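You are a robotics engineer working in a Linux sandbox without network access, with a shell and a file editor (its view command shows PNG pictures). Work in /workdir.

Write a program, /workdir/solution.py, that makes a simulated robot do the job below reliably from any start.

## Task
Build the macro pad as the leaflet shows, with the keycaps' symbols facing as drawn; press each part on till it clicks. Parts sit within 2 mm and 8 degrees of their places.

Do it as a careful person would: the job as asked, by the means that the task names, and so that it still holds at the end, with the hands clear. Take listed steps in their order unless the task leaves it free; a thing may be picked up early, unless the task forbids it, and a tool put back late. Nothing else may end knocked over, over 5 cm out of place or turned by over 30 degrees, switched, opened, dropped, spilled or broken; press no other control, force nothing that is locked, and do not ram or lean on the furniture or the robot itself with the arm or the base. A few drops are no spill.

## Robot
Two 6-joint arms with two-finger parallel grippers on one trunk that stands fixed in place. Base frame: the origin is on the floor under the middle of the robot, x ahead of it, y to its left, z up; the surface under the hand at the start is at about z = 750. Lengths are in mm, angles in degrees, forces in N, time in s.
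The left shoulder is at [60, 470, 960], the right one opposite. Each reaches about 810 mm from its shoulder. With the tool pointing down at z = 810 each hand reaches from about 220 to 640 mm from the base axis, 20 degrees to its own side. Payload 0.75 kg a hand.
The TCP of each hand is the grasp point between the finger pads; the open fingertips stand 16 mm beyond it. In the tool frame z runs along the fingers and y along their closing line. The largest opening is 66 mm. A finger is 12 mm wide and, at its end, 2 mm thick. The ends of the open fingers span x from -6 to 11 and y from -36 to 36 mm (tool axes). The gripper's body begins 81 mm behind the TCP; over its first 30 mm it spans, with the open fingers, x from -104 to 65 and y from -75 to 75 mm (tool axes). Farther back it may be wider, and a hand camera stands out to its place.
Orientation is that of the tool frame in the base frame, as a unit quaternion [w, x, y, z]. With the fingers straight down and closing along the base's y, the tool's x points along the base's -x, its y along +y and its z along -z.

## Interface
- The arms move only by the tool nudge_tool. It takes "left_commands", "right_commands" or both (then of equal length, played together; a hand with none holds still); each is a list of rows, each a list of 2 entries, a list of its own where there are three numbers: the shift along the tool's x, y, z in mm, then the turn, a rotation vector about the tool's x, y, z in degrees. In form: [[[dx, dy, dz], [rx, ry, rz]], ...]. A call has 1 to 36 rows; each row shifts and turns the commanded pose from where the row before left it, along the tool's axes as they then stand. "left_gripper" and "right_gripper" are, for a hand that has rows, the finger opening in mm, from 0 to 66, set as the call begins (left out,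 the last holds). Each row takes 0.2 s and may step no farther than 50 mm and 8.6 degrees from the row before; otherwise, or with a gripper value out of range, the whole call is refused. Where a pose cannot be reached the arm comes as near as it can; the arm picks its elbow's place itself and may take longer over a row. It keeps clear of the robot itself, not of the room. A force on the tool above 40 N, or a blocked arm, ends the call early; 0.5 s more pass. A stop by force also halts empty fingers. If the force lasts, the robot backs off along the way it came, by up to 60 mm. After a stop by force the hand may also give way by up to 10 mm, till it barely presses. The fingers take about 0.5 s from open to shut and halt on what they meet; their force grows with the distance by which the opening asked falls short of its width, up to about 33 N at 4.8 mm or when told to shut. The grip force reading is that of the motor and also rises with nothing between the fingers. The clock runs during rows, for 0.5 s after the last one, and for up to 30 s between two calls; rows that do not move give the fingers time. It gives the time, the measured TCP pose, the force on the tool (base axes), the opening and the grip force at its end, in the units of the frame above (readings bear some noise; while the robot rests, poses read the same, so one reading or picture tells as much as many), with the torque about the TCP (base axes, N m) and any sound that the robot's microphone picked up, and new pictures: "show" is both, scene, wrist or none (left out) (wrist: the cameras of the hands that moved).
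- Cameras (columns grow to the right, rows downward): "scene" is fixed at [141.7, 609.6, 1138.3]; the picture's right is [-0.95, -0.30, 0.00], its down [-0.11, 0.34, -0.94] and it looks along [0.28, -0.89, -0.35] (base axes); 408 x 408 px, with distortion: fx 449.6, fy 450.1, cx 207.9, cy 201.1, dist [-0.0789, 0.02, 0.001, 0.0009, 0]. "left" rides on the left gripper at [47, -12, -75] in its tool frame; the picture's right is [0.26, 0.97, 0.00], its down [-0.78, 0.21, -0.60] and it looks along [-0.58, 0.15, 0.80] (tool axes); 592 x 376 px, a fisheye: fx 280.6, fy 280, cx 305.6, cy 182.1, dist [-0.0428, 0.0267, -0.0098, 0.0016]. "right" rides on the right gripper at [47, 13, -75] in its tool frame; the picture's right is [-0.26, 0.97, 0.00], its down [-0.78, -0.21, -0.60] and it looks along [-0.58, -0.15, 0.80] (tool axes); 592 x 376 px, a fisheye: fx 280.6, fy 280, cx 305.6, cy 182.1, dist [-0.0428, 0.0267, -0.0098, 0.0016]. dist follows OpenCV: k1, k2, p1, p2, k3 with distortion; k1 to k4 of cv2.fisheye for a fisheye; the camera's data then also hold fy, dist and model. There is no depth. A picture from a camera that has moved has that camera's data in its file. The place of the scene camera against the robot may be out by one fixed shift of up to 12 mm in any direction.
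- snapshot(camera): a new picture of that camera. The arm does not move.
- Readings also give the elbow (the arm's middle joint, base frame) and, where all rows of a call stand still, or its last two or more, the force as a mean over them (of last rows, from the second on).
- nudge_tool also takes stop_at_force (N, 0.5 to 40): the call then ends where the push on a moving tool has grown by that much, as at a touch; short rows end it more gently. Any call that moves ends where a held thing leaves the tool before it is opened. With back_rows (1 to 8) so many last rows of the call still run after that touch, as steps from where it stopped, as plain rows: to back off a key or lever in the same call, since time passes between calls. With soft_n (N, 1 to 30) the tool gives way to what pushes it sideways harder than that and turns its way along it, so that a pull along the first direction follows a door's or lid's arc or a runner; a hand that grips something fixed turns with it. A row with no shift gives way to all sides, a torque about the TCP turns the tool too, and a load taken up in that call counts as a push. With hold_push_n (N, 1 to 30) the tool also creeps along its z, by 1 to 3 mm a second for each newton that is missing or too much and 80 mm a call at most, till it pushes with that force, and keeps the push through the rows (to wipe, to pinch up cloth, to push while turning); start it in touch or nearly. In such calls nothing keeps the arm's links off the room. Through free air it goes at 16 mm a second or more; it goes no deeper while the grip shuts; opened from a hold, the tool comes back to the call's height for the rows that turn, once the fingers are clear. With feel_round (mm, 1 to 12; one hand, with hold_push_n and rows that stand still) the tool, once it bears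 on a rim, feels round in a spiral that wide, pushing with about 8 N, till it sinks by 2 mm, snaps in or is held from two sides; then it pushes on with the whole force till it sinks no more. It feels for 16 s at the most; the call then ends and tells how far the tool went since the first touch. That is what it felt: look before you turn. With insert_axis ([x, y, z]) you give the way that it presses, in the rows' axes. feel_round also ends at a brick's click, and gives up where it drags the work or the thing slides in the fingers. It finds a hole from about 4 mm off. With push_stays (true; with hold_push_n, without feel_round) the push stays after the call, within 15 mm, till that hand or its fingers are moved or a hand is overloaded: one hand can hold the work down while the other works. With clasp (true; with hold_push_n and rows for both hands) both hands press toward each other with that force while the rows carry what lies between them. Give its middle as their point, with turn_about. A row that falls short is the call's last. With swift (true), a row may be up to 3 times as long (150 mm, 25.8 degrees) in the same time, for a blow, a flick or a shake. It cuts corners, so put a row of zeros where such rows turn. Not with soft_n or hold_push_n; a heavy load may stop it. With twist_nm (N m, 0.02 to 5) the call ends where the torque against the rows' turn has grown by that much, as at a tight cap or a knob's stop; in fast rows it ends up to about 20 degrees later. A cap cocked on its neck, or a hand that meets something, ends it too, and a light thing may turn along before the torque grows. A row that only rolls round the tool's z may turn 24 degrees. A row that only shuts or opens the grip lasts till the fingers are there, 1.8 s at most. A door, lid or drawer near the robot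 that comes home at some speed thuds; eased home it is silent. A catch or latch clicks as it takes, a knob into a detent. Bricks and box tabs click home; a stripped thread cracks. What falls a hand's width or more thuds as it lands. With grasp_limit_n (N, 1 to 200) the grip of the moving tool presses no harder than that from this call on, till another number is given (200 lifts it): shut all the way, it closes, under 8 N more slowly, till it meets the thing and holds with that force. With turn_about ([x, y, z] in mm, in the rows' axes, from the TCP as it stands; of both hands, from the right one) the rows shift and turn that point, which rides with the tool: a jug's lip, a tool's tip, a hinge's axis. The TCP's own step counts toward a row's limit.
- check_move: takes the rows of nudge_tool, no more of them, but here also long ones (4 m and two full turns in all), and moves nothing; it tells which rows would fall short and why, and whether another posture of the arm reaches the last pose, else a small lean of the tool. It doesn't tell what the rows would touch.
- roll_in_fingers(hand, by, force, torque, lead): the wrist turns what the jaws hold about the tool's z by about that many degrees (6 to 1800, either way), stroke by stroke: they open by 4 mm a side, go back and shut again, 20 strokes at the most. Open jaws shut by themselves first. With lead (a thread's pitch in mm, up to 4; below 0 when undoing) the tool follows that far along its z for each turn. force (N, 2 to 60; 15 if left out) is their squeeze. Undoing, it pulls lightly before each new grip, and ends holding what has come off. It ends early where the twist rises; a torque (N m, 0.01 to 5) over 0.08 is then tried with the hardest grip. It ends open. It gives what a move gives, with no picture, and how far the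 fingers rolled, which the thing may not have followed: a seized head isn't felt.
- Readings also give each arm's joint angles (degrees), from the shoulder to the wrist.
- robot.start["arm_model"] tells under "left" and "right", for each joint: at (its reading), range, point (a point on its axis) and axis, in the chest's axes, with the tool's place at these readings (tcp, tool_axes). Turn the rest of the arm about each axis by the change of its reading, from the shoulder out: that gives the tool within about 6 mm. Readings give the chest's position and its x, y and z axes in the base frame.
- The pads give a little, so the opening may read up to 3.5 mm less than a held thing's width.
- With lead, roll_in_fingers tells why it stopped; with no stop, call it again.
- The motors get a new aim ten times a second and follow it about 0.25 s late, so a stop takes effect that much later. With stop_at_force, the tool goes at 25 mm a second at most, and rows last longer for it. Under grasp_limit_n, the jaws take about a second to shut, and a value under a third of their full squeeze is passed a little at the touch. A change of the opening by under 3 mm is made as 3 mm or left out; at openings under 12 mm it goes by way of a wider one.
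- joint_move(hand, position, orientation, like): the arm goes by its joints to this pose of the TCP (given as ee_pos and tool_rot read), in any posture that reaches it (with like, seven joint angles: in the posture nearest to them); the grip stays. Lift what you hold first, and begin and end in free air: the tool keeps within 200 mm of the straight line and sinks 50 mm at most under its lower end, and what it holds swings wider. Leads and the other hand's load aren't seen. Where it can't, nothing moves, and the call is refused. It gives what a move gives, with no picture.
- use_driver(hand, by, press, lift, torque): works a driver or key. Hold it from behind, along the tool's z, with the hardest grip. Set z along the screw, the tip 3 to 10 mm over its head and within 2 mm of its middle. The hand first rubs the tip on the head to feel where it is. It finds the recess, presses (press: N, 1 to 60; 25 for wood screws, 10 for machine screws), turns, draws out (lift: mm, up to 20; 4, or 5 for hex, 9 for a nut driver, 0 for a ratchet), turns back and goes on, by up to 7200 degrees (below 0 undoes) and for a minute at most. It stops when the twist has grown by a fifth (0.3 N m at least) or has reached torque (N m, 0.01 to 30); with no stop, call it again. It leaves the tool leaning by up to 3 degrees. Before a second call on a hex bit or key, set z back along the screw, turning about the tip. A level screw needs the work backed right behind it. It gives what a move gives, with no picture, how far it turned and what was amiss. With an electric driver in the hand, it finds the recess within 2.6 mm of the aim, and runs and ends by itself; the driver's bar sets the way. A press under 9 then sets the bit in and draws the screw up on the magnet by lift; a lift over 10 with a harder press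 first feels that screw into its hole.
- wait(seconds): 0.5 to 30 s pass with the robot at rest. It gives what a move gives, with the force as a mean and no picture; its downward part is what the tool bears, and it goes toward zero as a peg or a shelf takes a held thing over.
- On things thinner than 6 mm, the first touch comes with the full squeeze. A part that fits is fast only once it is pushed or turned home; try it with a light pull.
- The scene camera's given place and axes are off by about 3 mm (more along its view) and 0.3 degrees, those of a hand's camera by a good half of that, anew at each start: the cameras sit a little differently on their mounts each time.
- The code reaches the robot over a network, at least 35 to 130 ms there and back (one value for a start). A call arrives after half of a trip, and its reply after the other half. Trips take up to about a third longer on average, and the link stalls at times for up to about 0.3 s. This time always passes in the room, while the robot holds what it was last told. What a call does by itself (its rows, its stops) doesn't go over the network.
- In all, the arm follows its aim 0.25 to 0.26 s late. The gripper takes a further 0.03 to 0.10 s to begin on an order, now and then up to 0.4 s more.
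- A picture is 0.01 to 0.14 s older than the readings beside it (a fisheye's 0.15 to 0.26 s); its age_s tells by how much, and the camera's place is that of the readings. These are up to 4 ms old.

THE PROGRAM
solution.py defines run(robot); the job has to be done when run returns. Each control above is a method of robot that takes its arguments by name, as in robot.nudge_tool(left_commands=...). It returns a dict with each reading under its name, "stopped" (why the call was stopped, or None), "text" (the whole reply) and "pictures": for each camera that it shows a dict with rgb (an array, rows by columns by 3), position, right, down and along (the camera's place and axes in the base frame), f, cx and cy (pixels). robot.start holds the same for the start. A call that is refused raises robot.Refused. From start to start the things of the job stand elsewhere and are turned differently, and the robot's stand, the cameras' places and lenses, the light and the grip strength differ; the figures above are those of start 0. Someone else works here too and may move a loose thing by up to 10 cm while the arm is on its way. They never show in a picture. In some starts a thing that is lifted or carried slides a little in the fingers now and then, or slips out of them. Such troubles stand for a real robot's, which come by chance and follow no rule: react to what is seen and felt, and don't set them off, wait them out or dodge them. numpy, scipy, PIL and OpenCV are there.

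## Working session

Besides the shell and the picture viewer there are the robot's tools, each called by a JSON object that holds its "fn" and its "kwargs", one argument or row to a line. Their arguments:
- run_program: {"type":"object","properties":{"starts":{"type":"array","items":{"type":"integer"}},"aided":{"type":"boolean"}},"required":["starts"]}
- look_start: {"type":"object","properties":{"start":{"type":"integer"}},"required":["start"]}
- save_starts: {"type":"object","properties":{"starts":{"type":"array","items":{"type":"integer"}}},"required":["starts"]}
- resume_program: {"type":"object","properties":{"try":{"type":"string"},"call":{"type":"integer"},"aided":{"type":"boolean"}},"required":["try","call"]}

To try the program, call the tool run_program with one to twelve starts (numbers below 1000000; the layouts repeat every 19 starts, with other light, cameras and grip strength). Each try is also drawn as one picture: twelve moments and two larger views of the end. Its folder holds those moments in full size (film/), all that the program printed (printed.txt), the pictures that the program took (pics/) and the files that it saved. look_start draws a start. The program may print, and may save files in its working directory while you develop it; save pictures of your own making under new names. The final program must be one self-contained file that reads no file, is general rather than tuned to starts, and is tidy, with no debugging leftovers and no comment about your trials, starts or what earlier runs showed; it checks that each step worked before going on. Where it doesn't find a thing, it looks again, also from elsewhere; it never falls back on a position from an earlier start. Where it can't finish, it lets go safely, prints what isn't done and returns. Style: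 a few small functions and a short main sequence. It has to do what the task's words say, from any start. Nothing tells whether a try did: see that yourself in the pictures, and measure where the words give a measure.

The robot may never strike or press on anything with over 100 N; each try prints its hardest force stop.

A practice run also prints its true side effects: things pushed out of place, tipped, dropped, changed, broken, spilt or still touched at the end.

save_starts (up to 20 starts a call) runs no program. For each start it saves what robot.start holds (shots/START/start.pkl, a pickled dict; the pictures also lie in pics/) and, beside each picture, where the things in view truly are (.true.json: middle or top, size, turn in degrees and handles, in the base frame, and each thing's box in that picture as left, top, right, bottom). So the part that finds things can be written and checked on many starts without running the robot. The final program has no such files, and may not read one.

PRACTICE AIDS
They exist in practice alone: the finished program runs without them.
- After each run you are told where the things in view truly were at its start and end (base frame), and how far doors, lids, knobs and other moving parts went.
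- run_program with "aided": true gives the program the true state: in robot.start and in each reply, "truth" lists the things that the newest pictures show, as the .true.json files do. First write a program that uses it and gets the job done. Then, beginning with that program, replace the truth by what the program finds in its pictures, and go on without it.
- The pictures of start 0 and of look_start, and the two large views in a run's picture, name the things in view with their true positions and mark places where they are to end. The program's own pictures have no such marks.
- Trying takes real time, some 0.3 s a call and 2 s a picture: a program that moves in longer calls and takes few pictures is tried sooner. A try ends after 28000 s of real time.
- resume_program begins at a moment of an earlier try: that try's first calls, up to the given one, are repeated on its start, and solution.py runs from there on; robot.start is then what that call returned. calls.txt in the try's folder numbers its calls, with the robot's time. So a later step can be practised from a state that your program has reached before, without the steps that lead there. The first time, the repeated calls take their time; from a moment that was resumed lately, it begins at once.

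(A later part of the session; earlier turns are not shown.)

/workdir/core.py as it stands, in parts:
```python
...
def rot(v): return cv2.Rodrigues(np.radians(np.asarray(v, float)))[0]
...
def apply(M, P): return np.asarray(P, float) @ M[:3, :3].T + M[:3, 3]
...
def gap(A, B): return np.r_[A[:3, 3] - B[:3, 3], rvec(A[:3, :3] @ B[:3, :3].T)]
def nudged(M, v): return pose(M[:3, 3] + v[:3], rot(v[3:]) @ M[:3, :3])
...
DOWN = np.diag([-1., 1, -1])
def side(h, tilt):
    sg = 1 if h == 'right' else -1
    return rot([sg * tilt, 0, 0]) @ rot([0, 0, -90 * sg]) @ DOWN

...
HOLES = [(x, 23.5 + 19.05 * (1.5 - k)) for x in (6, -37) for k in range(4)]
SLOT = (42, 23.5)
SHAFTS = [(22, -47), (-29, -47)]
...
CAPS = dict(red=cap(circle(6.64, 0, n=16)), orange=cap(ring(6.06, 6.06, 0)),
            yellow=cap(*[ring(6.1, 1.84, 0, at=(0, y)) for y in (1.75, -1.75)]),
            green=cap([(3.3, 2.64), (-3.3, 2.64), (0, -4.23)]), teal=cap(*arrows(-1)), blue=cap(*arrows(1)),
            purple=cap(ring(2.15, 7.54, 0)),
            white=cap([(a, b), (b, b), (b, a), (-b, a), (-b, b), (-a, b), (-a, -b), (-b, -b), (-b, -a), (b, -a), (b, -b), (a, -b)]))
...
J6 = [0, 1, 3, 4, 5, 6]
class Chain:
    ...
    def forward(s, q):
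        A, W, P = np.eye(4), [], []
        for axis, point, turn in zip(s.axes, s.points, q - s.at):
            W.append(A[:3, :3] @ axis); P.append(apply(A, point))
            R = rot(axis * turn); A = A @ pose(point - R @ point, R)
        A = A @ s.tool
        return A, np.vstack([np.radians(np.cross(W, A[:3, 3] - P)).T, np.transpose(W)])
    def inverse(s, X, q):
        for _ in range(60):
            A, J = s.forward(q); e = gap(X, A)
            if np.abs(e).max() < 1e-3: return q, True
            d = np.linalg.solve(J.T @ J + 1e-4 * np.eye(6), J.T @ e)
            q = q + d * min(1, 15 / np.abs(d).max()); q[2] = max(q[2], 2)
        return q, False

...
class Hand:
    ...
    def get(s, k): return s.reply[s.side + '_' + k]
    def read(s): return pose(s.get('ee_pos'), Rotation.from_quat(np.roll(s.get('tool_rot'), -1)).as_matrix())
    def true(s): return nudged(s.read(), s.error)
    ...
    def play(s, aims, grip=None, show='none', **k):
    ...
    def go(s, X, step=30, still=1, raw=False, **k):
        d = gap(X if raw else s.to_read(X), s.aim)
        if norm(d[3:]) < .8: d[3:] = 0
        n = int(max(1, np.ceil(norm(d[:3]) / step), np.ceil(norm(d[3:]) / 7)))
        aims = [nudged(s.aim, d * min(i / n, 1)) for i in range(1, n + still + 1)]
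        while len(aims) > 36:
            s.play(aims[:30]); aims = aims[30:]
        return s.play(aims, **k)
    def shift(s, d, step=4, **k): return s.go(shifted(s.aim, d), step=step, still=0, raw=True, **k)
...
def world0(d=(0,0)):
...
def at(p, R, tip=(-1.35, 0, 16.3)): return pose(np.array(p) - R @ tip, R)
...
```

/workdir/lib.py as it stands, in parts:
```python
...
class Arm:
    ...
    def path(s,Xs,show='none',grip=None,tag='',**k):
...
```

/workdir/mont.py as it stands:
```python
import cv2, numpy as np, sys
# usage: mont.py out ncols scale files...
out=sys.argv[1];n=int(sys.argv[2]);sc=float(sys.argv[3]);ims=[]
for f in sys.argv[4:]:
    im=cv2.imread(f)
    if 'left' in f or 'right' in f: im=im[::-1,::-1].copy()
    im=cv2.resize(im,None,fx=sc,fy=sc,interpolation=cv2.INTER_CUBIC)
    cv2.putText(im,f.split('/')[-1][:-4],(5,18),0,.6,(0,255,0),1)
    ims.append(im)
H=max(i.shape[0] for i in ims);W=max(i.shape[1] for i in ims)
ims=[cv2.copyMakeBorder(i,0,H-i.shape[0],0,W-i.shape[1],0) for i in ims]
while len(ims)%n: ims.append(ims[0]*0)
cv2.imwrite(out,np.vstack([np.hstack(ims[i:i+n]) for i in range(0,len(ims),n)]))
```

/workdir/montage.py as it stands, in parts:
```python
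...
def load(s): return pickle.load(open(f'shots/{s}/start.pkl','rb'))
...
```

View /workdir/start0/pics/000_scene.png

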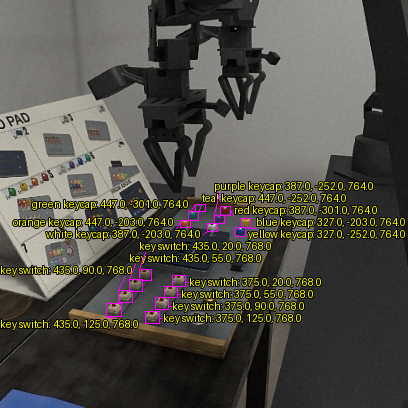

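```bash
cd /workdir && ls shots/1 shots/1/pics && python3 mont.py v/m.png 2 1.3 shots/1/pics/*left.png shots/1/pics/*right.png shots/16/pics/*left.png shots/16/pics/*right.png shots/18/pics/*left.png shots/18/pics/*right.png && cat reach.py && python3 -c "
import pickle,numpy as np
for i in range(19):
    s=pickle.load(open(f'shots/{i}/start.pkl','rb'))
    print(i,s['left_ee_pos'],s['right_ee_pos'],s['chest position'])
print(s['arm_model'])
"
```

```text
shots/1:
pics
start.pkl

shots/1/pics:
000_left.json
000_left.png
000_left.true.json
000_right.json
000_right.png
000_right.true.json
000_scene.json
000_scene.png
000_scene.true.json
from core import *
import pickle
st=pickle.load(open('shots/0/start.pkl','rb'));ch=Chain(st['arm_model']['left'])
print(ch.points,ch.axes,ch.tool,ch.at)
for tilt in (0,15,25,30,35,40,45):
  for z in (762,778,790):
    out=[]
    for lim in (64,66,69):
        R=rot([0,-tilt,0])@rot([0,0,180])@DOWN
        q=np.array([0,40,80,0,50,170.]);best=0
        for r in range(450,800,2):
            q,ok=ch.inverse(pose(np.array([60+r,470,z])-R@[0,0,16],R),q)
            if ok and q[1]<lim: best=r
            if not ok: break
        out.append((best,round(best-216*np.sin(np.radians(tilt)))))
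    print(tilt,z,out)
0 [342.0, 84.0, 970.7] [319.0, -150.7, 1018.9] [-0.1, 0.1, 960.0]
1 [390.4, 145.4, 971.1] [389.5, -148.0, 971.6] [-0.2, 0.1, 959.8]
2 [269.7, 104.0, 1063.8] [344.5, -236.1, 1047.5] [0.2, -0.2, 960.0]
3 [339.9, 93.7, 1007.4] [439.5, -304.4, 994.1] [0.2, -0.0, 960.0]
4 [337.6, 101.9, 971.5] [308.0, -172.9, 1087.1] [0.1, 0.2, 960.2]
5 [336.7, 103.7, 1010.5] [350.6, -226.5, 1062.6] [-0.1, 0.1, 960.2]
6 [349.9, 42.7, 1010.2] [407.9, -368.8, 1012.4] [0.1, 0.1, 960.3]
7 [338.3, 246.1, 1093.5] [331.7, -120.5, 1052.6] [-0.1, -0.2, 960.0]
8 [311.6, 167.9, 1091.8] [315.5, -158.4, 1075.1] [-0.1, -0.0, 960.1]
9 [380.0, 171.7, 994.5] [389.5, -147.2, 971.0] [-0.2, 0.0, 959.9]
10 [371.8, 188.9, 994.0] [262.4, -119.6, 1077.0] [-0.1, -0.0, 959.9]
11 [273.6, 93.6, 1075.6] [412.9, -258.0, 1034.5] [-0.1, -0.1, 959.9]
12 [351.4, 224.6, 1019.1] [328.1, -129.2, 1041.7] [0.1, -0.2, 960.1]
13 [334.2, 111.7, 1032.9] [316.0, -157.7, 1076.1] [-0.0, -0.0, 959.9]
14 [336.6, 106.2, 1048.0] [368.6, -194.6, 1010.7] [0.1, -0.0, 959.9]
15 [378.4, 175.3, 971.2] [269.6, -102.5, 1071.8] [-0.1, -0.2, 960.1]
16 [374.8, 321.8, 1062.1] [351.9, -17.0, 969.5] [0.0, -0.1, 960.1]
17 [326.6, 134.3, 1040.9] [334.9, -110.4, 1028.7] [-0.1, -0.1, 960.3]
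18 [395.0, 133.0, 971.6] [318.4, -152.2, 1024.8] [0.2, 0.1, 959.9]
{'left': {'at': [45.15, 24.82, 0.0, 72.09, 0.07, 83.88, 44.8], 'range': [[-175.0, 175.0], [-104.0, 70.0], [0.0, 0.0], [2.0, 178.0], [-175.0, 175.0], [-105.0, 126.0], [-175.0, 175.0]], 'point': [[60.0, 470.0, -48.0], [60.0, 470.0, 0.0], [60.0, 470.0, 0.0], [186.9, 342.4, 247.3], [326.9, 201.6, 223.3], [397.0, 131.3, 211.2], [395.9, 132.2, 106.5]], 'axis': [[0.0, 0.0, -1.0], [0.709, 0.7052, 0.0], [0.0, 0.0, 0.0], [0.709, 0.7052, 0.0], [-0.7001, 0.7038, 0.1202], [0.7089, 0.7053, -0.0012], [0.0106, -0.0089, 0.9999]], 'slides': [False, False, False, False, False, False, False], 'tcp': [394.9, 133.0, 11.5], 'tool_axes': [[-0.9999, 0.0051, 0.0098], [0.0052, 0.9999, 0.0088], [-0.0098, 0.0089, -0.9999]]}, 'right': {'at': [50.89, 10.53, 0.0, 83.22, -0.01, 87.12, 50.63], 'range': [[-175.0, 175.0], [-104.0, 70.0], [0.0, 0.0], [2.0, 178.0], [-175.0, 175.0], [-105.0, 126.0], [-175.0, 175.0]], 'point': [[60.0, -470.0, -48.0], [60.0, -470.0, 0.0], [60.0, -470.0, 0.0], [131.5, -382.0, 284.1], [257.4, -227.2, 271.0], [320.4, -149.7, 264.5], [319.4, -151.0, 159.7]], 'axis': [[0.0, 0.0, 1.0], [-0.7759, 0.6308, 0.0], [0.0, 0.0, 0.0], [-0.7759, 0.6308, 0.0], [0.6295, 0.7743, -0.0654], [-0.776, 0.6308, -0.0002], [-0.0094, -0.0119, -0.9999]], 'slides': [False, False, False, False, False, False, False], 'tcp': [318.5, -152.1, 64.7], 'tool_axes': [[-1.0, -0.0038, 0.0087], [-0.0039, 0.9999, -0.0119], [-0.0086, -0.0119, -0.9999]]}}
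```

View /workdir/v/m.png

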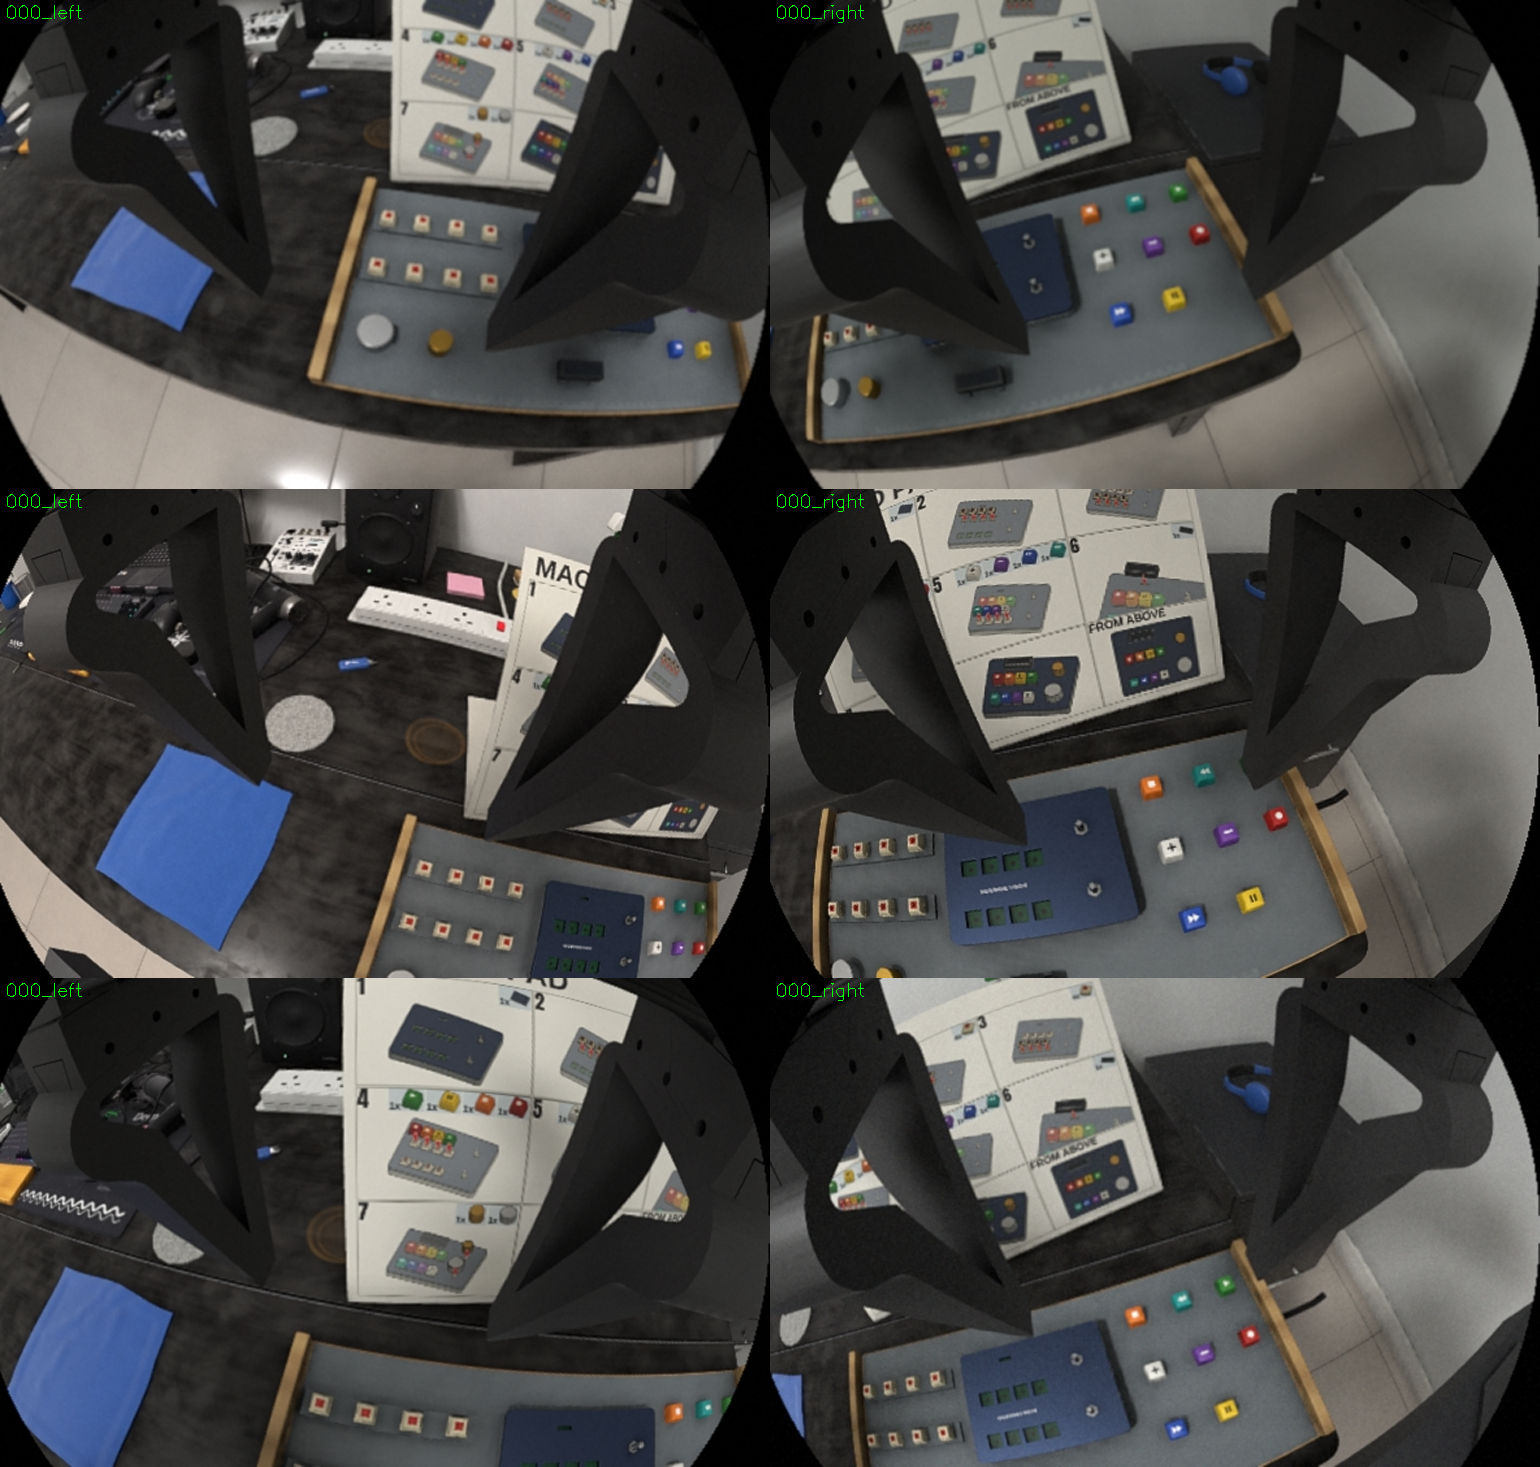

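```bash
cd /workdir && cat > reach2.py <<'E'
from core import *
import pickle
st=pickle.load(open('shots/0/start.pkl','rb'));ch={h:Chain(st['arm_model'][h]) for h in('left','right')}
q0={'left':np.array([40,55,50,20,60,0.]),'right':np.array([40,55,50,20,60,0.])}
def j2(h,p,R):
    c=ch[h];X=at(p,R);q=np.array(st[h+'_joint angles'])[J6];A=c.forward(q)[0];d=gap(X,A)
    for f in (.3,.6,1): q,ok=c.inverse(nudged(A,d*f),q)
    return q if ok else q*0+99
for tilt in (30,34):
  print('tilt',tilt)
  for d in [(0,0),(150,50),(100,0),(50,-49),(50,0),(0,-49),(0,101),(0,50),(50,50),(50,100),(150,0),(100,100),(0,150),(-50,50),(70,66),(80,66),(90,66),(100,66),(60,66)]:
    W=world0(d);P=W['pad'].at;L=side('left',tilt);R=side('right',tilt)
    a=max(j2('left',W[f's{i}'].at[:3,3]+[0,-3,9.5],L)[1] for i in range(8))
    b=max(j2('left',apply(P,[*h,1.5])+[0,-3,0],L)[1] for h in HOLES)
    c=max(j2('right',W[k].at[:3,3]+[0,3,2],R)[1] for k in CAPS)
    e=max(j2('right',apply(P,[*h,8])+[0,3,0],R)[1] for h in HOLES)
    f=j2('right',apply(P,[*SLOT,5])+[0,3,0],R)[1]
    g=[j2('left',apply(P,[*SHAFTS[0],10]),rot([0,0,y])@L)[1] for y in (0,20,35)]
    print(d,np.round([a,b,c,e,f]),np.round(g))
print(j2('left',[460,-30,777],side('left',30)),j2('right',[460,30,777],side('right',30)),j2('left',[480,-70,785],rot([0,0,30])@side('left',30)))
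E
python3 reach2.py
```

```text
tilt 30
(0, 0) [47. 60. 35. 39. 41.] [99. 69. 68.]
(150, 50) [73. 99. 63. 99. 99.] [99. 99. 99.]
(100, 0) [65. 99. 48. 53. 57.] [99. 99. 99.]
(50, -49) [63. 99. 39. 40. 43.] [99. 99. 99.]
(50, 0) [54. 75. 41. 45. 48.] [99. 99. 99.]
(0, -49) [53. 99. 33. 34. 37.] [99. 99. 99.]
(0, 101) [37. 44. 41. 53. 53.] [50. 46. 45.]
(0, 50) [42. 50. 38. 45. 46.] [59. 55. 54.]
(50, 50) [48. 58. 44. 52. 54.] [99. 64. 62.]
(50, 100) [44. 50. 48. 61. 63.] [58. 53. 51.]
(150, 0) [99. 99. 58. 65. 99.] [99. 99. 99.]
(100, 100) [51. 59. 56. 99. 99.] [99. 62. 60.]
(0, 150) [34. 38. 46. 64. 64.] [43. 40. 39.]
(-50, 50) [36. 45. 32. 40. 40.] [52. 49. 49.]
(70, 66) [50. 59. 48. 58. 61.] [99. 64. 62.]
(80, 66) [51. 61. 50. 60. 63.] [99. 67. 64.]
(90, 66) [53. 63. 51. 62. 66.] [99. 71. 67.]
(100, 66) [55. 66. 53. 65. 71.] [99. 99. 71.]
(60, 66) [48. 57. 47. 56. 58.] [71. 62. 60.]
tilt 34
(0, 0) [46. 58. 35. 39. 41.] [74. 64. 63.]
(150, 50) [70. 99. 62. 99. 99.] [99. 99. 99.]
(100, 0) [63. 99. 49. 52. 56.] [99. 99. 99.]
(50, -49) [61. 99. 40. 40. 43.] [99. 99. 99.]
(50, 0) [53. 68. 42. 45. 47.] [99. 99. 99.]
(0, -49) [52. 73. 34. 34. 37.] [99. 99. 99.]
(0, 101) [38. 43. 41. 51. 52.] [49. 45. 44.]
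(0, 50) [42. 49. 38. 44. 46.] [57. 53. 52.]
(50, 50) [48. 56. 44. 51. 53.] [69. 60. 59.]
(50, 100) [44. 49. 48. 59. 61.] [56. 51. 50.]
(150, 0) [99. 99. 58. 63. 71.] [99. 99. 99.]
(100, 100) [51. 57. 56. 78. 99.] [70. 60. 57.]
(0, 150) [35. 38. 46. 61. 61.] [43. 39. 38.]
(-50, 50) [36. 44. 33. 39. 40.] [50. 47. 47.]
(70, 66) [49. 57. 48. 56. 59.] [70. 61. 59.]
(80, 66) [51. 59. 50. 58. 61.] [99. 63. 60.]
(90, 66) [53. 61. 51. 60. 64.] [99. 65. 62.]
(100, 66) [54. 64. 53. 63. 67.] [99. 69. 65.]
(60, 66) [48. 55. 47. 55. 57.] [66. 59. 57.]
[ 44.49  56.28  55.71  28.01  49.5  119.52] [ 44.5   56.29  55.68  28.    49.51 119.53] [ 50.67  60.39  45.81   6.67  44.27 167.08]
```

```bash
cd /workdir && python3 - <<'E'
import json,glob
seen={}
for f in glob.glob('shots/*/pics/*.true.json'):
    d=json.load(open(f))
    L=d if isinstance(d,list) else d.get('things',d)
    for t in L:
        if t['name'] not in seen: seen[t['name']]=(f,t)
for k,v in seen.items(): print(k,v)
E
ls runs/023_start7 runs/023_start7/pics | head -60
```

```text
key switch ('shots/3/pics/000_scene.true.json', {'name': 'key switch', 'centre': [485.0, 76.0, 768.0], 'size': [16.0, 16.0, 18.0], 'yaw': -90.0, 'tilt': 0, 'foot_top_z': [759.0, 777.0], 'box': [97, 311, 112, 324]})
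red keycap ('shots/3/pics/000_scene.true.json', {'name': 'red keycap', 'centre': [437.0, -351.0, 764.0], 'size': [18.0, 18.0, 12.0], 'yaw': -90.0, 'tilt': 0, 'foot_top_z': [758.0, 769.0], 'box': [223, 228, 233, 236]})
orange keycap ('shots/3/pics/000_scene.true.json', {'name': 'orange keycap', 'centre': [497.0, -253.0, 764.0], 'size': [18.0, 18.0, 12.0], 'yaw': -90.0, 'tilt': 0, 'foot_top_z': [758.0, 769.0], 'box': [180, 240, 191, 246]})
yellow keycap ('shots/3/pics/000_scene.true.json', {'name': 'yellow keycap', 'centre': [377.0, -302.0, 764.0], 'size': [18.0, 18.0, 12.0], 'yaw': -90.0, 'tilt': 0, 'foot_top_z': [758.0, 769.0], 'box': [245, 238, 255, 246]})
green keycap ('shots/3/pics/000_scene.true.json', {'name': 'green keycap', 'centre': [497.0, -351.0, 764.0], 'size': [18.0, 18.0, 12.0], 'yaw': -90.0, 'tilt': 0, 'foot_top_z': [758.0, 769.0], 'box': [197, 225, 206, 233]})
teal keycap ('shots/3/pics/000_scene.true.json', {'name': 'teal keycap', 'centre': [497.0, -302.0, 764.0], 'size': [18.0, 18.0, 12.0], 'yaw': -90.0, 'tilt': 0, 'foot_top_z': [758.0, 769.0], 'box': [189, 232, 199, 241]})
blue keycap ('shots/3/pics/000_scene.true.json', {'name': 'blue keycap', 'centre': [377.0, -253.0, 764.0], 'size': [18.0, 18.0, 12.0], 'yaw': -90.0, 'tilt': 0, 'foot_top_z': [758.0, 769.0], 'box': [238, 246, 249, 255]})
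purple keycap ('shots/3/pics/000_scene.true.json', {'name': 'purple keycap', 'centre': [437.0, -302.0, 764.0], 'size': [18.0, 18.0, 12.0], 'yaw': -90.0, 'tilt': 0, 'foot_top_z': [758.0, 769.0], 'box': [216, 235, 226, 243]})
white keycap ('shots/3/pics/000_scene.true.json', {'name': 'white keycap', 'centre': [437.0, -253.0, 764.0], 'size': [18.0, 18.0, 12.0], 'yaw': -90.0, 'tilt': 0, 'foot_top_z': [758.0, 769.0], 'box': [209, 242, 220, 248]})
runs/023_start7:
adisplay.png
agold.png
agreen.png
asilver.png
ayellow.png
bdisplay.png
bgold.png
bgreen.png
bsilver.png
byellow.png
calls.txt
cdisplay.png
cgold.png
cgreen.png
csilver.png
cyellow.png
film
film.png
first.png
log.pkl
pics
printed.txt
solution.py

runs/023_start7/pics:
129_left.json
129_left.png
134_right.json
134_right.png
136_right.json
136_right.png
137_right.json
137_right.png
138_right.json
138_right.png
141_right.json
141_right.png
168_right.json
168_right.png
172_right.json
172_right.png
192_right.json
192_right.png
195_right.json
195_right.png
198_right.json
198_right.png
224_right.json
224_right.png
229_right.json
229_right.png
253_right.json
253_right.png
256_right.json
256_right.png
259_right.json
259_right.png
266_right.json
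266_right.png
```

```bash
cd /workdir && cat > t8.py <<'E'
from core import *
import pickle,glob
out=[]
for f in ['runs/022_start7/log.pkl','runs/023_start7/log.pkl']:
    L=[l for l in pickle.load(open(f,'rb')) if 'pic' in l]
    for i,l in enumerate(L): print(f,i,l['h'],l['W'][:3,3],round(l['q'],2),l['open'])
E
python3 t8.py
```

```text
runs/022_start7/log.pkl 0 left [403.51 151.4  926.36] 0.88 40.0
runs/022_start7/log.pkl 1 left [403.38 151.36 926.3 ] 0.88 40.0
runs/022_start7/log.pkl 2 left [403.56 151.25 926.24] 0.88 40.0
runs/022_start7/log.pkl 3 left [446.08 126.05 884.22] 0.87 23.9
runs/022_start7/log.pkl 4 left [448.58 122.91 870.31] 0.86 12.9
runs/022_start7/log.pkl 5 left [412.37   6.93 898.75] 0.97 12.9
runs/022_start7/log.pkl 6 left [412.35   8.16 879.76] 0.92 13.1
runs/022_start7/log.pkl 7 left [411.92   9.58 910.  ] 0.97 23.0
runs/022_start7/log.pkl 8 left [448.55 155.42 891.81] 0.85 23.0
runs/022_start7/log.pkl 9 left [447.82 160.27 870.04] 0.85 12.9
runs/022_start7/log.pkl 10 left [413.78  27.12 903.42] 0.91 12.9
runs/022_start7/log.pkl 11 left [411.15  30.35 878.82] 0.86 13.1
runs/022_start7/log.pkl 12 left [409.8   31.48 886.26] 0.87 23.0
runs/022_start7/log.pkl 13 left [447.08 194.62 869.42] 0.83 23.0
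runs/022_start7/log.pkl 14 left [449.35 190.86 869.62] 0.84 13.8
runs/022_start7/log.pkl 15 left [410.08  45.47 883.44] 0.85 13.8
runs/022_start7/log.pkl 16 left [415.14  45.64 878.28] 0.87 13.8
runs/022_start7/log.pkl 17 left [414.83  47.42 909.43] 0.88 23.7
runs/023_start7/log.pkl 0 right [ 410.38 -146.82  932.47] 0.92 40.0
runs/023_start7/log.pkl 1 right [ 410.38 -146.86  932.43] 0.91 40.0
runs/023_start7/log.pkl 2 right [ 410.35 -146.73  932.39] 0.92 40.0
runs/023_start7/log.pkl 3 right [ 461.78 -200.47  878.61] 0.93 26.9
runs/023_start7/log.pkl 4 right [ 459.36 -200.26  860.57] 0.94 16.6
runs/023_start7/log.pkl 5 right [412.89   7.78 907.98] 0.73 16.6
runs/023_start7/log.pkl 6 right [412.84   2.48 883.62] 0.87 16.6
runs/023_start7/log.pkl 7 right [410.52   1.02 914.87] 0.86 26.5
runs/023_start7/log.pkl 8 right [ 342.59 -153.68  881.  ] 0.4 26.5
runs/023_start7/log.pkl 9 right [ 335.14 -149.4   863.52] 0.46 16.6
runs/023_start7/log.pkl 10 right [417.51  17.77 909.98] 0.89 16.6
runs/023_start7/log.pkl 11 right [412.2   16.6  883.31] 0.87 16.3
runs/023_start7/log.pkl 12 right [410.86  15.15 915.37] 0.84 26.5
runs/023_start7/log.pkl 13 right [311.71  28.57 890.27] 0.8 26.5
runs/023_start7/log.pkl 14 right [308.75  28.7  874.07] 0.96 15.6
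runs/023_start7/log.pkl 15 right [450.1   32.17 908.22] 0.89 15.6
runs/023_start7/log.pkl 16 right [446.74  27.56 881.78] 0.83 15.9
runs/023_start7/log.pkl 17 right [444.71  27.38 911.97] 0.68 25.8
runs/023_start7/log.pkl 18 right [325.67 154.67 884.81] 0.8 28.8
runs/023_start7/log.pkl 19 right [321.92 157.81 867.27] 0.82 18.6
runs/023_start7/log.pkl 20 right [434.23 -26.26 919.02] 0.55 18.6
runs/023_start7/log.pkl 21 right [429.72 -37.68 898.42] 0.63 0.0
runs/023_start7/log.pkl 22 right [428.36 -39.49 926.54] 0.62 9.9
runs/023_start7/log.pkl 23 right [335.19 174.19 909.5 ] 0.86 39.1
runs/023_start7/log.pkl 24 right [316.89 183.65 872.98] 0.95 0.0
runs/023_start7/log.pkl 25 right [ 371.55 -575.24 1138.19] 0 0.0
runs/023_start7/log.pkl 26 right [374.1  -64.83 879.38] 0.57 0.0
runs/023_start7/log.pkl 27 right [363.18 -76.35 901.18] 0.51 9.9
```

```bash
cd /workdir && cp solution.py exp023.py && cat > solution.py <<'E'
import sys,pickle
sys.path.insert(0,'/workdir')
from core import *
OUT=[]
def shot(h,tag):
    r=h.robot.snapshot(camera=h.side);OUT.append(dict(tag=tag,h=h.side,pic=r['pictures'][h.side],X=h.read(),open=h.get('opening'),truth=r.get('truth'),q=h.get('joint angles')))
def run(robot):
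  try:
    t=[t for t in robot.start['truth'] if t['name']=='white keycap'][0]['centre'];d=np.array([t[0]-387,t[1]+203,0.]);print(d)
    P=np.array([395,-90,0])+d
    H=[Hand(robot,'left'),Hand(robot,'right')]
    for h,sg in zip(H,(1,-1)):
        h.go(at([400,sg*160,950],side(h.side,30)),grip=66,still=2);shot(h,'A66')
        h.play([h.aim]*3,grip=0);shot(h,'A0')
    for h,sg in zip(H,(1,-1)):
        h.go(at([330,sg*330,930],side(h.side,30)))
    for h,sg in zip(H,(1,-1)):
        S=side(h.side,30)
        h.go(at([min(P[0]-10,470),P[1]+sg*60,880],S),grip=40,still=2);shot(h,'B')
        h.go(at([min(P[0]-10,470),P[1]+sg*60,830],S),still=2);shot(h,'B2')
        h.go(at([P[0]-20,P[1]+sg*150,880],S),grip=66,still=2);shot(h,'C')
        h.go(at([P[0]-20,P[1]+sg*200,880],S),grip=0,still=2);shot(h,'C0')
        h.go(at([P[0]-20,P[1]+sg*240,880],S),grip=66,still=2);shot(h,'C2')
        h.go(at([P[0]-80,P[1]+sg*240,830],DOWN),grip=30,still=2);shot(h,'D')
        h.go(at([P[0]-80,P[1]+sg*240,795],DOWN),still=2);shot(h,'D2')
        h.shift([0,0,100],step=30)
        h.go(at([330,sg*330,930],S))
  finally:
    pickle.dump((d,OUT),open('shots.pkl','wb'))
E
```

```text
(no output)
```

{"fn": "run_program", "kwargs": {
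  "starts": [0,1,3,6,13,15,16,18],
  "aided": true
}}

```text
start 0: the program ran to its end; ended at 57 s after 42 calls; force stops 0; side effects: none; picture: runs/024_start0/film.png
truly, at the start (base frame, mm): key switch middle [435.0, 125.0, 768.0], turned -90.0 degrees; key switch middle [435.0, 90.0, 768.0], turned -90.0 degrees; key switch middle [435.0, 55.0, 768.0], turned -90.0 degrees; key switch middle [435.0, 20.0, 768.0], turned -90.0 degrees; key switch middle [375.0, 125.0, 768.0], turned -90.0 degrees; key switch middle [375.0, 90.0, 768.0], turned -90.0 degrees; key switch middle [375.0, 55.0, 768.0], turned -90.0 degrees; key switch middle [375.0, 20.0, 768.0], turned -90.0 degrees; red keycap middle [387.0, -301.0, 764.0], turned -90.0 degrees; orange keycap middle [447.0, -203.0, 764.0], turned -90.0 degrees; yellow keycap middle [327.0, -252.0, 764.0], turned -90.0 degrees; green keycap middle [447.0, -301.0, 764.0], turned -90.0 degrees; teal keycap middle [447.0, -252.0, 764.0], turned -90.0 degrees; blue keycap middle [327.0, -203.0, 764.0], turned -90.0 degrees; purple keycap middle [387.0, -252.0, 764.0], turned -90.0 degrees; white keycap middle [387.0, -203.0, 764.0], turned -90.0 degrees
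truly, at the end (base frame, mm): key switch middle [435.0, 125.0, 768.0], turned -90.0 degrees; key switch middle [435.0, 90.0, 768.0], turned -90.0 degrees; key switch middle [435.0, 55.0, 768.0], turned -90.0 degrees; key switch middle [435.0, 20.0, 768.0], turned -90.0 degrees; key switch middle [375.0, 125.0, 768.0], turned -90.0 degrees; key switch middle [375.0, 90.0, 768.0], turned -90.0 degrees; key switch middle [375.0, 55.0, 768.0], turned -90.0 degrees; key switch middle [375.0, 20.0, 768.0], turned -90.0 degrees; red keycap middle [387.0, -301.0, 764.0], turned -90.0 degrees; orange keycap middle [447.0, -203.0, 764.0], turned -90.0 degrees; yellow keycap middle [327.0, -252.0, 764.0], turned -90.0 degrees; green keycap middle [447.0, -301.0, 764.0], turned -90.0 degrees; teal keycap middle [447.0, -252.0, 764.0], turned -90.0 degrees; blue keycap middle [327.0, -203.0, 764.0], turned -90.0 degrees; purple keycap middle [387.0, -252.0, 764.0], turned -90.0 degrees; white keycap middle [387.0, -203.0, 764.0], turned -90.0 degrees
[0. 0. 0.]

start 1: the program ran to its end; ended at 56 s after 42 calls; force stops 0; side effects: none; picture: runs/024_start1/film.png
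truly, at the start (base frame, mm): key switch middle [585.0, 175.0, 768.0], turned -90.0 degrees; key switch middle [585.0, 140.0, 768.0], turned -90.0 degrees; key switch middle [585.0, 105.0, 768.0], turned -90.0 degrees; key switch middle [585.0, 70.0, 768.0], turned -90.0 degrees; key switch middle [525.0, 175.0, 768.0], turned -90.0 degrees; key switch middle [525.0, 140.0, 768.0], turned -90.0 degrees; key switch middle [525.0, 105.0, 768.0], turned -90.0 degrees; key switch middle [525.0, 70.0, 768.0], turned -90.0 degrees; red keycap middle [537.0, -251.0, 764.0], turned -90.0 degrees; orange keycap middle [597.0, -153.0, 764.0], turned -90.0 degrees; yellow keycap middle [477.0, -202.0, 764.0], turned -90.0 degrees; green keycap middle [597.0, -251.0, 764.0], turned -90.0 degrees; teal keycap middle [597.0, -202.0, 764.0], turned -90.0 degrees; blue keycap middle [477.0, -153.0, 764.0], turned -90.0 degrees; purple keycap middle [537.0, -202.0, 764.0], turned -90.0 degrees; white keycap middle [537.0, -153.0, 764.0], turned -90.0 degrees
truly, at the end (base frame, mm): key switch middle [585.0, 175.0, 768.0], turned -90.0 degrees; key switch middle [585.0, 140.0, 768.0], turned -90.0 degrees; key switch middle [585.0, 105.0, 768.0], turned -90.0 degrees; key switch middle [585.0, 70.0, 768.0], turned -90.0 degrees; key switch middle [525.0, 175.0, 768.0], turned -90.0 degrees; key switch middle [525.0, 140.0, 768.0], turned -90.0 degrees; key switch middle [525.0, 105.0, 768.0], turned -90.0 degrees; key switch middle [525.0, 70.0, 768.0], turned -90.0 degrees; red keycap middle [537.0, -251.0, 764.0], turned -90.0 degrees; orange keycap middle [597.0, -153.0, 764.0], turned -90.0 degrees; yellow keycap middle [477.0, -202.0, 764.0], turned -90.0 degrees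; green keycap middle [597.0, -251.0, 764.0], turned -90.0 degrees; teal keycap middle [597.0, -202.0, 764.0], turned -90.0 degrees; blue keycap middle [477.0, -153.0, 764.0], turned -90.0 degrees; purple keycap middle [537.0, -202.0, 764.0], turned -90.0 degrees; white keycap middle [537.0, -153.0, 764.0], turned -90.0 degrees
[150.  50.   0.]

start 3: the program ran to its end; ended at 55 s after 42 calls; force stops 0; side effects: none; picture: runs/024_start3/film.png
truly, at the start (base frame, mm): key switch middle [485.0, 76.0, 768.0], turned -90.0 degrees; key switch middle [485.0, 41.0, 768.0], turned -90.0 degrees; key switch middle [485.0, 6.0, 768.0], turned -90.0 degrees; key switch middle [485.0, -29.0, 768.0], turned -90.0 degrees; key switch middle [425.0, 76.0, 768.0], turned -90.0 degrees; key switch middle [425.0, 41.0, 768.0], turned -90.0 degrees; key switch middle [425.0, 6.0, 768.0], turned -90.0 degrees; key switch middle [425.0, -29.0, 768.0], turned -90.0 degrees; red keycap middle [437.0, -351.0, 764.0], turned -90.0 degrees; orange keycap middle [497.0, -253.0, 764.0], turned -90.0 degrees; yellow keycap middle [377.0, -302.0, 764.0], turned -90.0 degrees; green keycap middle [497.0, -351.0, 764.0], turned -90.0 degrees; teal keycap middle [497.0, -302.0, 764.0], turned -90.0 degrees; blue keycap middle [377.0, -253.0, 764.0], turned -90.0 degrees; purple keycap middle [437.0, -302.0, 764.0], turned -90.0 degrees; white keycap middle [437.0, -253.0, 764.0], turned -90.0 degrees
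truly, at the end (base frame, mm): key switch middle [485.0, 76.0, 768.0], turned -90.0 degrees; key switch middle [485.0, 41.0, 768.0], turned -90.0 degrees; key switch middle [485.0, 6.0, 768.0], turned -90.0 degrees; key switch middle [485.0, -29.0, 768.0], turned -90.0 degrees; key switch middle [425.0, 76.0, 768.0], turned -90.0 degrees; key switch middle [425.0, 41.0, 768.0], turned -90.0 degrees; key switch middle [425.0, 6.0, 768.0], turned -90.0 degrees; key switch middle [425.0, -29.0, 768.0], turned -90.0 degrees; red keycap middle [437.0, -351.0, 764.0], turned -90.0 degrees; orange keycap middle [497.0, -253.0, 764.0], turned -90.0 degrees; yellow keycap middle [377.0, -302.0, 764.0], turned -90.0 degrees; green keycap middle [497.0, -351.0, 764.0], turned -90.0 degrees; teal keycap middle [497.0, -302.0, 764.0], turned -90.0 degrees; blue keycap middle [377.0, -253.0, 764.0], turned -90.0 degrees; purple keycap middle [437.0, -302.0, 764.0], turned -90.0 degrees; white keycap middle [437.0, -253.0, 764.0], turned -90.0 degrees
[ 50. -50.   0.]

start 6: the program ran to its end; ended at 55 s after 42 calls; force stops 0; side effects: none; picture: runs/024_start6/film.png
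truly, at the start (base frame, mm): key switch middle [435.0, 76.0, 768.0], turned -90.0 degrees; key switch middle [435.0, 41.0, 768.0], turned -90.0 degrees; key switch middle [435.0, 6.0, 768.0], turned -90.0 degrees; key switch middle [435.0, -29.0, 768.0], turned -90.0 degrees; key switch middle [375.0, 76.0, 768.0], turned -90.0 degrees; key switch middle [375.0, 41.0, 768.0], turned -90.0 degrees; key switch middle [375.0, 6.0, 768.0], turned -90.0 degrees; key switch middle [375.0, -29.0, 768.0], turned -90.0 degrees; red keycap middle [387.0, -351.0, 764.0], turned -90.0 degrees; orange keycap middle [447.0, -253.0, 764.0], turned -90.0 degrees; yellow keycap middle [327.0, -302.0, 764.0], turned -90.0 degrees; green keycap middle [447.0, -351.0, 764.0], turned -90.0 degrees; teal keycap middle [447.0, -302.0, 764.0], turned -90.0 degrees; blue keycap middle [327.0, -253.0, 764.0], turned -90.0 degrees; purple keycap middle [387.0, -302.0, 764.0], turned -90.0 degrees; white keycap middle [387.0, -253.0, 764.0], turned -90.0 degrees
truly, at the end (base frame, mm): key switch middle [435.0, 76.0, 768.0], turned -90.0 degrees; key switch middle [435.0, 41.0, 768.0], turned -90.0 degrees; key switch middle [435.0, 6.0, 768.0], turned -90.0 degrees; key switch middle [435.0, -29.0, 768.0], turned -90.0 degrees; key switch middle [375.0, 76.0, 768.0], turned -90.0 degrees; key switch middle [375.0, 41.0, 768.0], turned -90.0 degrees; key switch middle [375.0, 6.0, 768.0], turned -90.0 degrees; key switch middle [375.0, -29.0, 768.0], turned -90.0 degrees; red keycap middle [387.0, -351.0, 764.0], turned -90.0 degrees; orange keycap middle [447.0, -253.0, 764.0], turned -90.0 degrees; yellow keycap middle [327.0, -302.0, 764.0], turned -90.0 degrees; green keycap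 middle [447.0, -351.0, 764.0], turned -90.0 degrees; teal keycap middle [447.0, -302.0, 764.0], turned -90.0 degrees; blue keycap middle [327.0, -253.0, 764.0], turned -90.0 degrees; purple keycap middle [387.0, -302.0, 764.0], turned -90.0 degrees; white keycap middle [387.0, -253.0, 764.0], turned -90.0 degrees
[  0. -50.   0.]

start 13: the program ran to its end; ended at 57 s after 42 calls; force stops 0; side effects: none; picture: runs/024_start13/film.png
truly, at the start (base frame, mm): key switch middle [585.0, 125.0, 768.0], turned -90.0 degrees; key switch middle [585.0, 90.0, 768.0], turned -90.0 degrees; key switch middle [585.0, 55.0, 768.0], turned -90.0 degrees; key switch middle [585.0, 20.0, 768.0], turned -90.0 degrees; key switch middle [525.0, 125.0, 768.0], turned -90.0 degrees; key switch middle [525.0, 90.0, 768.0], turned -90.0 degrees; key switch middle [525.0, 55.0, 768.0], turned -90.0 degrees; key switch middle [525.0, 20.0, 768.0], turned -90.0 degrees; red keycap middle [537.0, -301.0, 764.0], turned -90.0 degrees; orange keycap middle [597.0, -203.0, 764.0], turned -90.0 degrees; yellow keycap middle [477.0, -252.0, 764.0], turned -90.0 degrees; green keycap middle [597.0, -301.0, 764.0], turned -90.0 degrees; teal keycap middle [597.0, -252.0, 764.0], turned -90.0 degrees; blue keycap middle [477.0, -203.0, 764.0], turned -90.0 degrees; purple keycap middle [537.0, -252.0, 764.0], turned -90.0 degrees; white keycap middle [537.0, -203.0, 764.0], turned -90.0 degrees
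truly, at the end (base frame, mm): key switch middle [585.0, 125.0, 768.0], turned -90.0 degrees; key switch middle [585.0, 90.0, 768.0], turned -90.0 degrees; key switch middle [585.0, 55.0, 768.0], turned -90.0 degrees; key switch middle [585.0, 20.0, 768.0], turned -90.0 degrees; key switch middle [525.0, 125.0, 768.0], turned -90.0 degrees; key switch middle [525.0, 90.0, 768.0], turned -90.0 degrees; key switch middle [525.0, 55.0, 768.0], turned -90.0 degrees; key switch middle [525.0, 20.0, 768.0], turned -90.0 degrees; red keycap middle [537.0, -301.0, 764.0], turned -90.0 degrees; orange keycap middle [597.0, -203.0, 764.0], turned -90.0 degrees; yellow keycap middle [477.0, -252.0, 764.0], turned -90.0 degrees; green keycap middle [597.0, -301.0, 764.0], turned -90.0 degrees; teal keycap middle [597.0, -252.0, 764.0], turned -90.0 degrees; blue keycap middle [477.0, -203.0, 764.0], turned -90.0 degrees; purple keycap middle [537.0, -252.0, 764.0], turned -90.0 degrees; white keycap middle [537.0, -203.0, 764.0], turned -90.0 degrees
[150.   0.   0.]

start 15: the program ran to its end; ended at 54 s after 42 calls; force stops 0; side effects: none; picture: runs/024_start15/film.png
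truly, at the start (base frame, mm): key switch middle [535.0, 225.0, 768.0], turned -90.0 degrees; key switch middle [535.0, 190.0, 768.0], turned -90.0 degrees; key switch middle [535.0, 155.0, 768.0], turned -90.0 degrees; key switch middle [535.0, 120.0, 768.0], turned -90.0 degrees; key switch middle [475.0, 225.0, 768.0], turned -90.0 degrees; key switch middle [475.0, 190.0, 768.0], turned -90.0 degrees; key switch middle [475.0, 155.0, 768.0], turned -90.0 degrees; key switch middle [475.0, 120.0, 768.0], turned -90.0 degrees; red keycap middle [487.0, -201.0, 764.0], turned -90.0 degrees; orange keycap middle [547.0, -103.0, 764.0], turned -90.0 degrees; yellow keycap middle [427.0, -152.0, 764.0], turned -90.0 degrees; green keycap middle [547.0, -201.0, 764.0], turned -90.0 degrees; teal keycap middle [547.0, -152.0, 764.0], turned -90.0 degrees; blue keycap middle [427.0, -103.0, 764.0], turned -90.0 degrees; purple keycap middle [487.0, -152.0, 764.0], turned -90.0 degrees; white keycap middle [487.0, -103.0, 764.0], turned -90.0 degrees
truly, at the end (base frame, mm): key switch middle [535.0, 225.0, 768.0], turned -90.0 degrees; key switch middle [535.0, 190.0, 768.0], turned -90.0 degrees; key switch middle [535.0, 155.0, 768.0], turned -90.0 degrees; key switch middle [535.0, 120.0, 768.0], turned -90.0 degrees; key switch middle [475.0, 225.0, 768.0], turned -90.0 degrees; key switch middle [475.0, 190.0, 768.0], turned -90.0 degrees; key switch middle [475.0, 155.0, 768.0], turned -90.0 degrees; key switch middle [475.0, 120.0, 768.0], turned -90.0 degrees; red keycap middle [487.0, -201.0, 764.0], turned -90.0 degrees; orange keycap middle [547.0, -103.0, 764.0], turned -90.0 degrees; yellow keycap middle [427.0, -152.0, 764.0], turned -90.0 degrees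; green keycap middle [547.0, -201.0, 764.0], turned -90.0 degrees; teal keycap middle [547.0, -152.0, 764.0], turned -90.0 degrees; blue keycap middle [427.0, -103.0, 764.0], turned -90.0 degrees; purple keycap middle [487.0, -152.0, 764.0], turned -90.0 degrees; white keycap middle [487.0, -103.0, 764.0], turned -90.0 degrees
[100. 100.   0.]

start 16: the program ran to its end; ended at 55 s after 42 calls; force stops 0; side effects: none; picture: runs/024_start16/film.png
truly, at the start (base frame, mm): key switch middle [435.0, 275.0, 768.0], turned -90.0 degrees; key switch middle [435.0, 240.0, 768.0], turned -90.0 degrees; key switch middle [435.0, 205.0, 768.0], turned -90.0 degrees; key switch middle [435.0, 170.0, 768.0], turned -90.0 degrees; key switch middle [375.0, 275.0, 768.0], turned -90.0 degrees; key switch middle [375.0, 240.0, 768.0], turned -90.0 degrees; key switch middle [375.0, 205.0, 768.0], turned -90.0 degrees; key switch middle [375.0, 170.0, 768.0], turned -90.0 degrees; red keycap middle [387.0, -151.0, 764.0], turned -90.0 degrees; orange keycap middle [447.0, -53.0, 764.0], turned -90.0 degrees; yellow keycap middle [327.0, -102.0, 764.0], turned -90.0 degrees; green keycap middle [447.0, -151.0, 764.0], turned -90.0 degrees; teal keycap middle [447.0, -102.0, 764.0], turned -90.0 degrees; blue keycap middle [327.0, -53.0, 764.0], turned -90.0 degrees; purple keycap middle [387.0, -102.0, 764.0], turned -90.0 degrees; white keycap middle [387.0, -53.0, 764.0], turned -90.0 degrees
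truly, at the end (base frame, mm): key switch middle [435.0, 275.0, 768.0], turned -90.0 degrees; key switch middle [435.0, 240.0, 768.0], turned -90.0 degrees; key switch middle [375.0, 275.0, 768.0], turned -90.0 degrees; key switch middle [375.0, 240.0, 768.0], turned -90.0 degrees; key switch middle [375.0, 205.0, 768.0], turned -90.0 degrees; key switch middle [375.0, 170.0, 768.0], turned -90.0 degrees; red keycap middle [387.0, -151.0, 764.0], turned -90.0 degrees; orange keycap middle [447.0, -53.0, 764.0], turned -90.0 degrees; yellow keycap middle [327.0, -102.0, 764.0], turned -90.0 degrees; green keycap middle [447.0, -151.0, 764.0], turned -90.0 degrees; teal keycap middle [447.0, -102.0, 764.0], turned -90.0 degrees; blue keycap middle [327.0, -53.0, 764.0], turned -90.0 degrees; purple keycap middle [387.0, -102.0, 764.0], turned -90.0 degrees; white keycap middle [387.0, -53.0, 764.0], turned -90.0 degrees; large knob middle [310.0, 265.0, 766.0], turned -90.0 degrees; small knob middle [310.0, 210.0, 766.0], turned -90.0 degrees
[  0. 150.   0.]

start 18: the program ran to its end; ended at 55 s after 42 calls; force stops 0; side effects: none; picture: runs/024_start18/film.png
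truly, at the start (base frame, mm): key switch middle [385.0, 175.0, 768.0], turned -90.0 degrees; key switch middle [385.0, 140.0, 768.0], turned -90.0 degrees; key switch middle [385.0, 105.0, 768.0], turned -90.0 degrees; key switch middle [385.0, 70.0, 768.0], turned -90.0 degrees; key switch middle [325.0, 175.0, 768.0], turned -90.0 degrees; key switch middle [325.0, 140.0, 768.0], turned -90.0 degrees; key switch middle [325.0, 105.0, 768.0], turned -90.0 degrees; key switch middle [325.0, 70.0, 768.0], turned -90.0 degrees; red keycap middle [337.0, -251.0, 764.0], turned -90.0 degrees; orange keycap middle [397.0, -153.0, 764.0], turned -90.0 degrees; yellow keycap middle [277.0, -202.0, 764.0], turned -90.0 degrees; green keycap middle [397.0, -251.0, 764.0], turned -90.0 degrees; teal keycap middle [397.0, -202.0, 764.0], turned -90.0 degrees; blue keycap middle [277.0, -153.0, 764.0], turned -90.0 degrees; purple keycap middle [337.0, -202.0, 764.0], turned -90.0 degrees; white keycap middle [337.0, -153.0, 764.0], turned -90.0 degrees
truly, at the end (base frame, mm): key switch middle [385.0, 175.0, 768.0], turned -90.0 degrees; key switch middle [385.0, 140.0, 768.0], turned -90.0 degrees; key switch middle [385.0, 105.0, 768.0], turned -90.0 degrees; key switch middle [385.0, 70.0, 768.0], turned -90.0 degrees; key switch middle [325.0, 175.0, 768.0], turned -90.0 degrees; key switch middle [325.0, 140.0, 768.0], turned -90.0 degrees; key switch middle [325.0, 105.0, 768.0], turned -90.0 degrees; key switch middle [325.0, 70.0, 768.0], turned -90.0 degrees; red keycap middle [337.0, -251.0, 764.0], turned -90.0 degrees; orange keycap middle [397.0, -153.0, 764.0], turned -90.0 degrees; yellow keycap middle [277.0, -202.0, 764.0], turned -90.0 degrees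; green keycap middle [397.0, -251.0, 764.0], turned -90.0 degrees; teal keycap middle [397.0, -202.0, 764.0], turned -90.0 degrees; blue keycap middle [277.0, -153.0, 764.0], turned -90.0 degrees; purple keycap middle [337.0, -202.0, 764.0], turned -90.0 degrees; white keycap middle [337.0, -153.0, 764.0], turned -90.0 degrees
[-50.  50.   0.]
```

```bash
cd /workdir && ls runs/024_start13/pics/*.png | tr '\n' ' ' && python3 mont.py v/m.png 3 0.9 $(ls runs/024_start13/pics/*_left.png | tail -9) $(ls runs/024_start13/pics/*_right.png | tail -9)
```

```text
runs/024_start13/pics/000_left.png runs/024_start13/pics/000_right.png runs/024_start13/pics/000_scene.png runs/024_start13/pics/002_left.png runs/024_start13/pics/005_left.png runs/024_start13/pics/007_right.png runs/024_start13/pics/010_right.png runs/024_start13/pics/015_left.png runs/024_start13/pics/017_left.png runs/024_start13/pics/019_left.png runs/024_start13/pics/022_left.png runs/024_start13/pics/024_left.png runs/024_start13/pics/027_left.png runs/024_start13/pics/029_left.png runs/024_start13/pics/034_right.png runs/024_start13/pics/036_right.png runs/024_start13/pics/039_right.png runs/024_start13/pics/041_right.png runs/024_start13/pics/043_right.png runs/024_start13/pics/046_right.png runs/024_start13/pics/048_right.png 
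```

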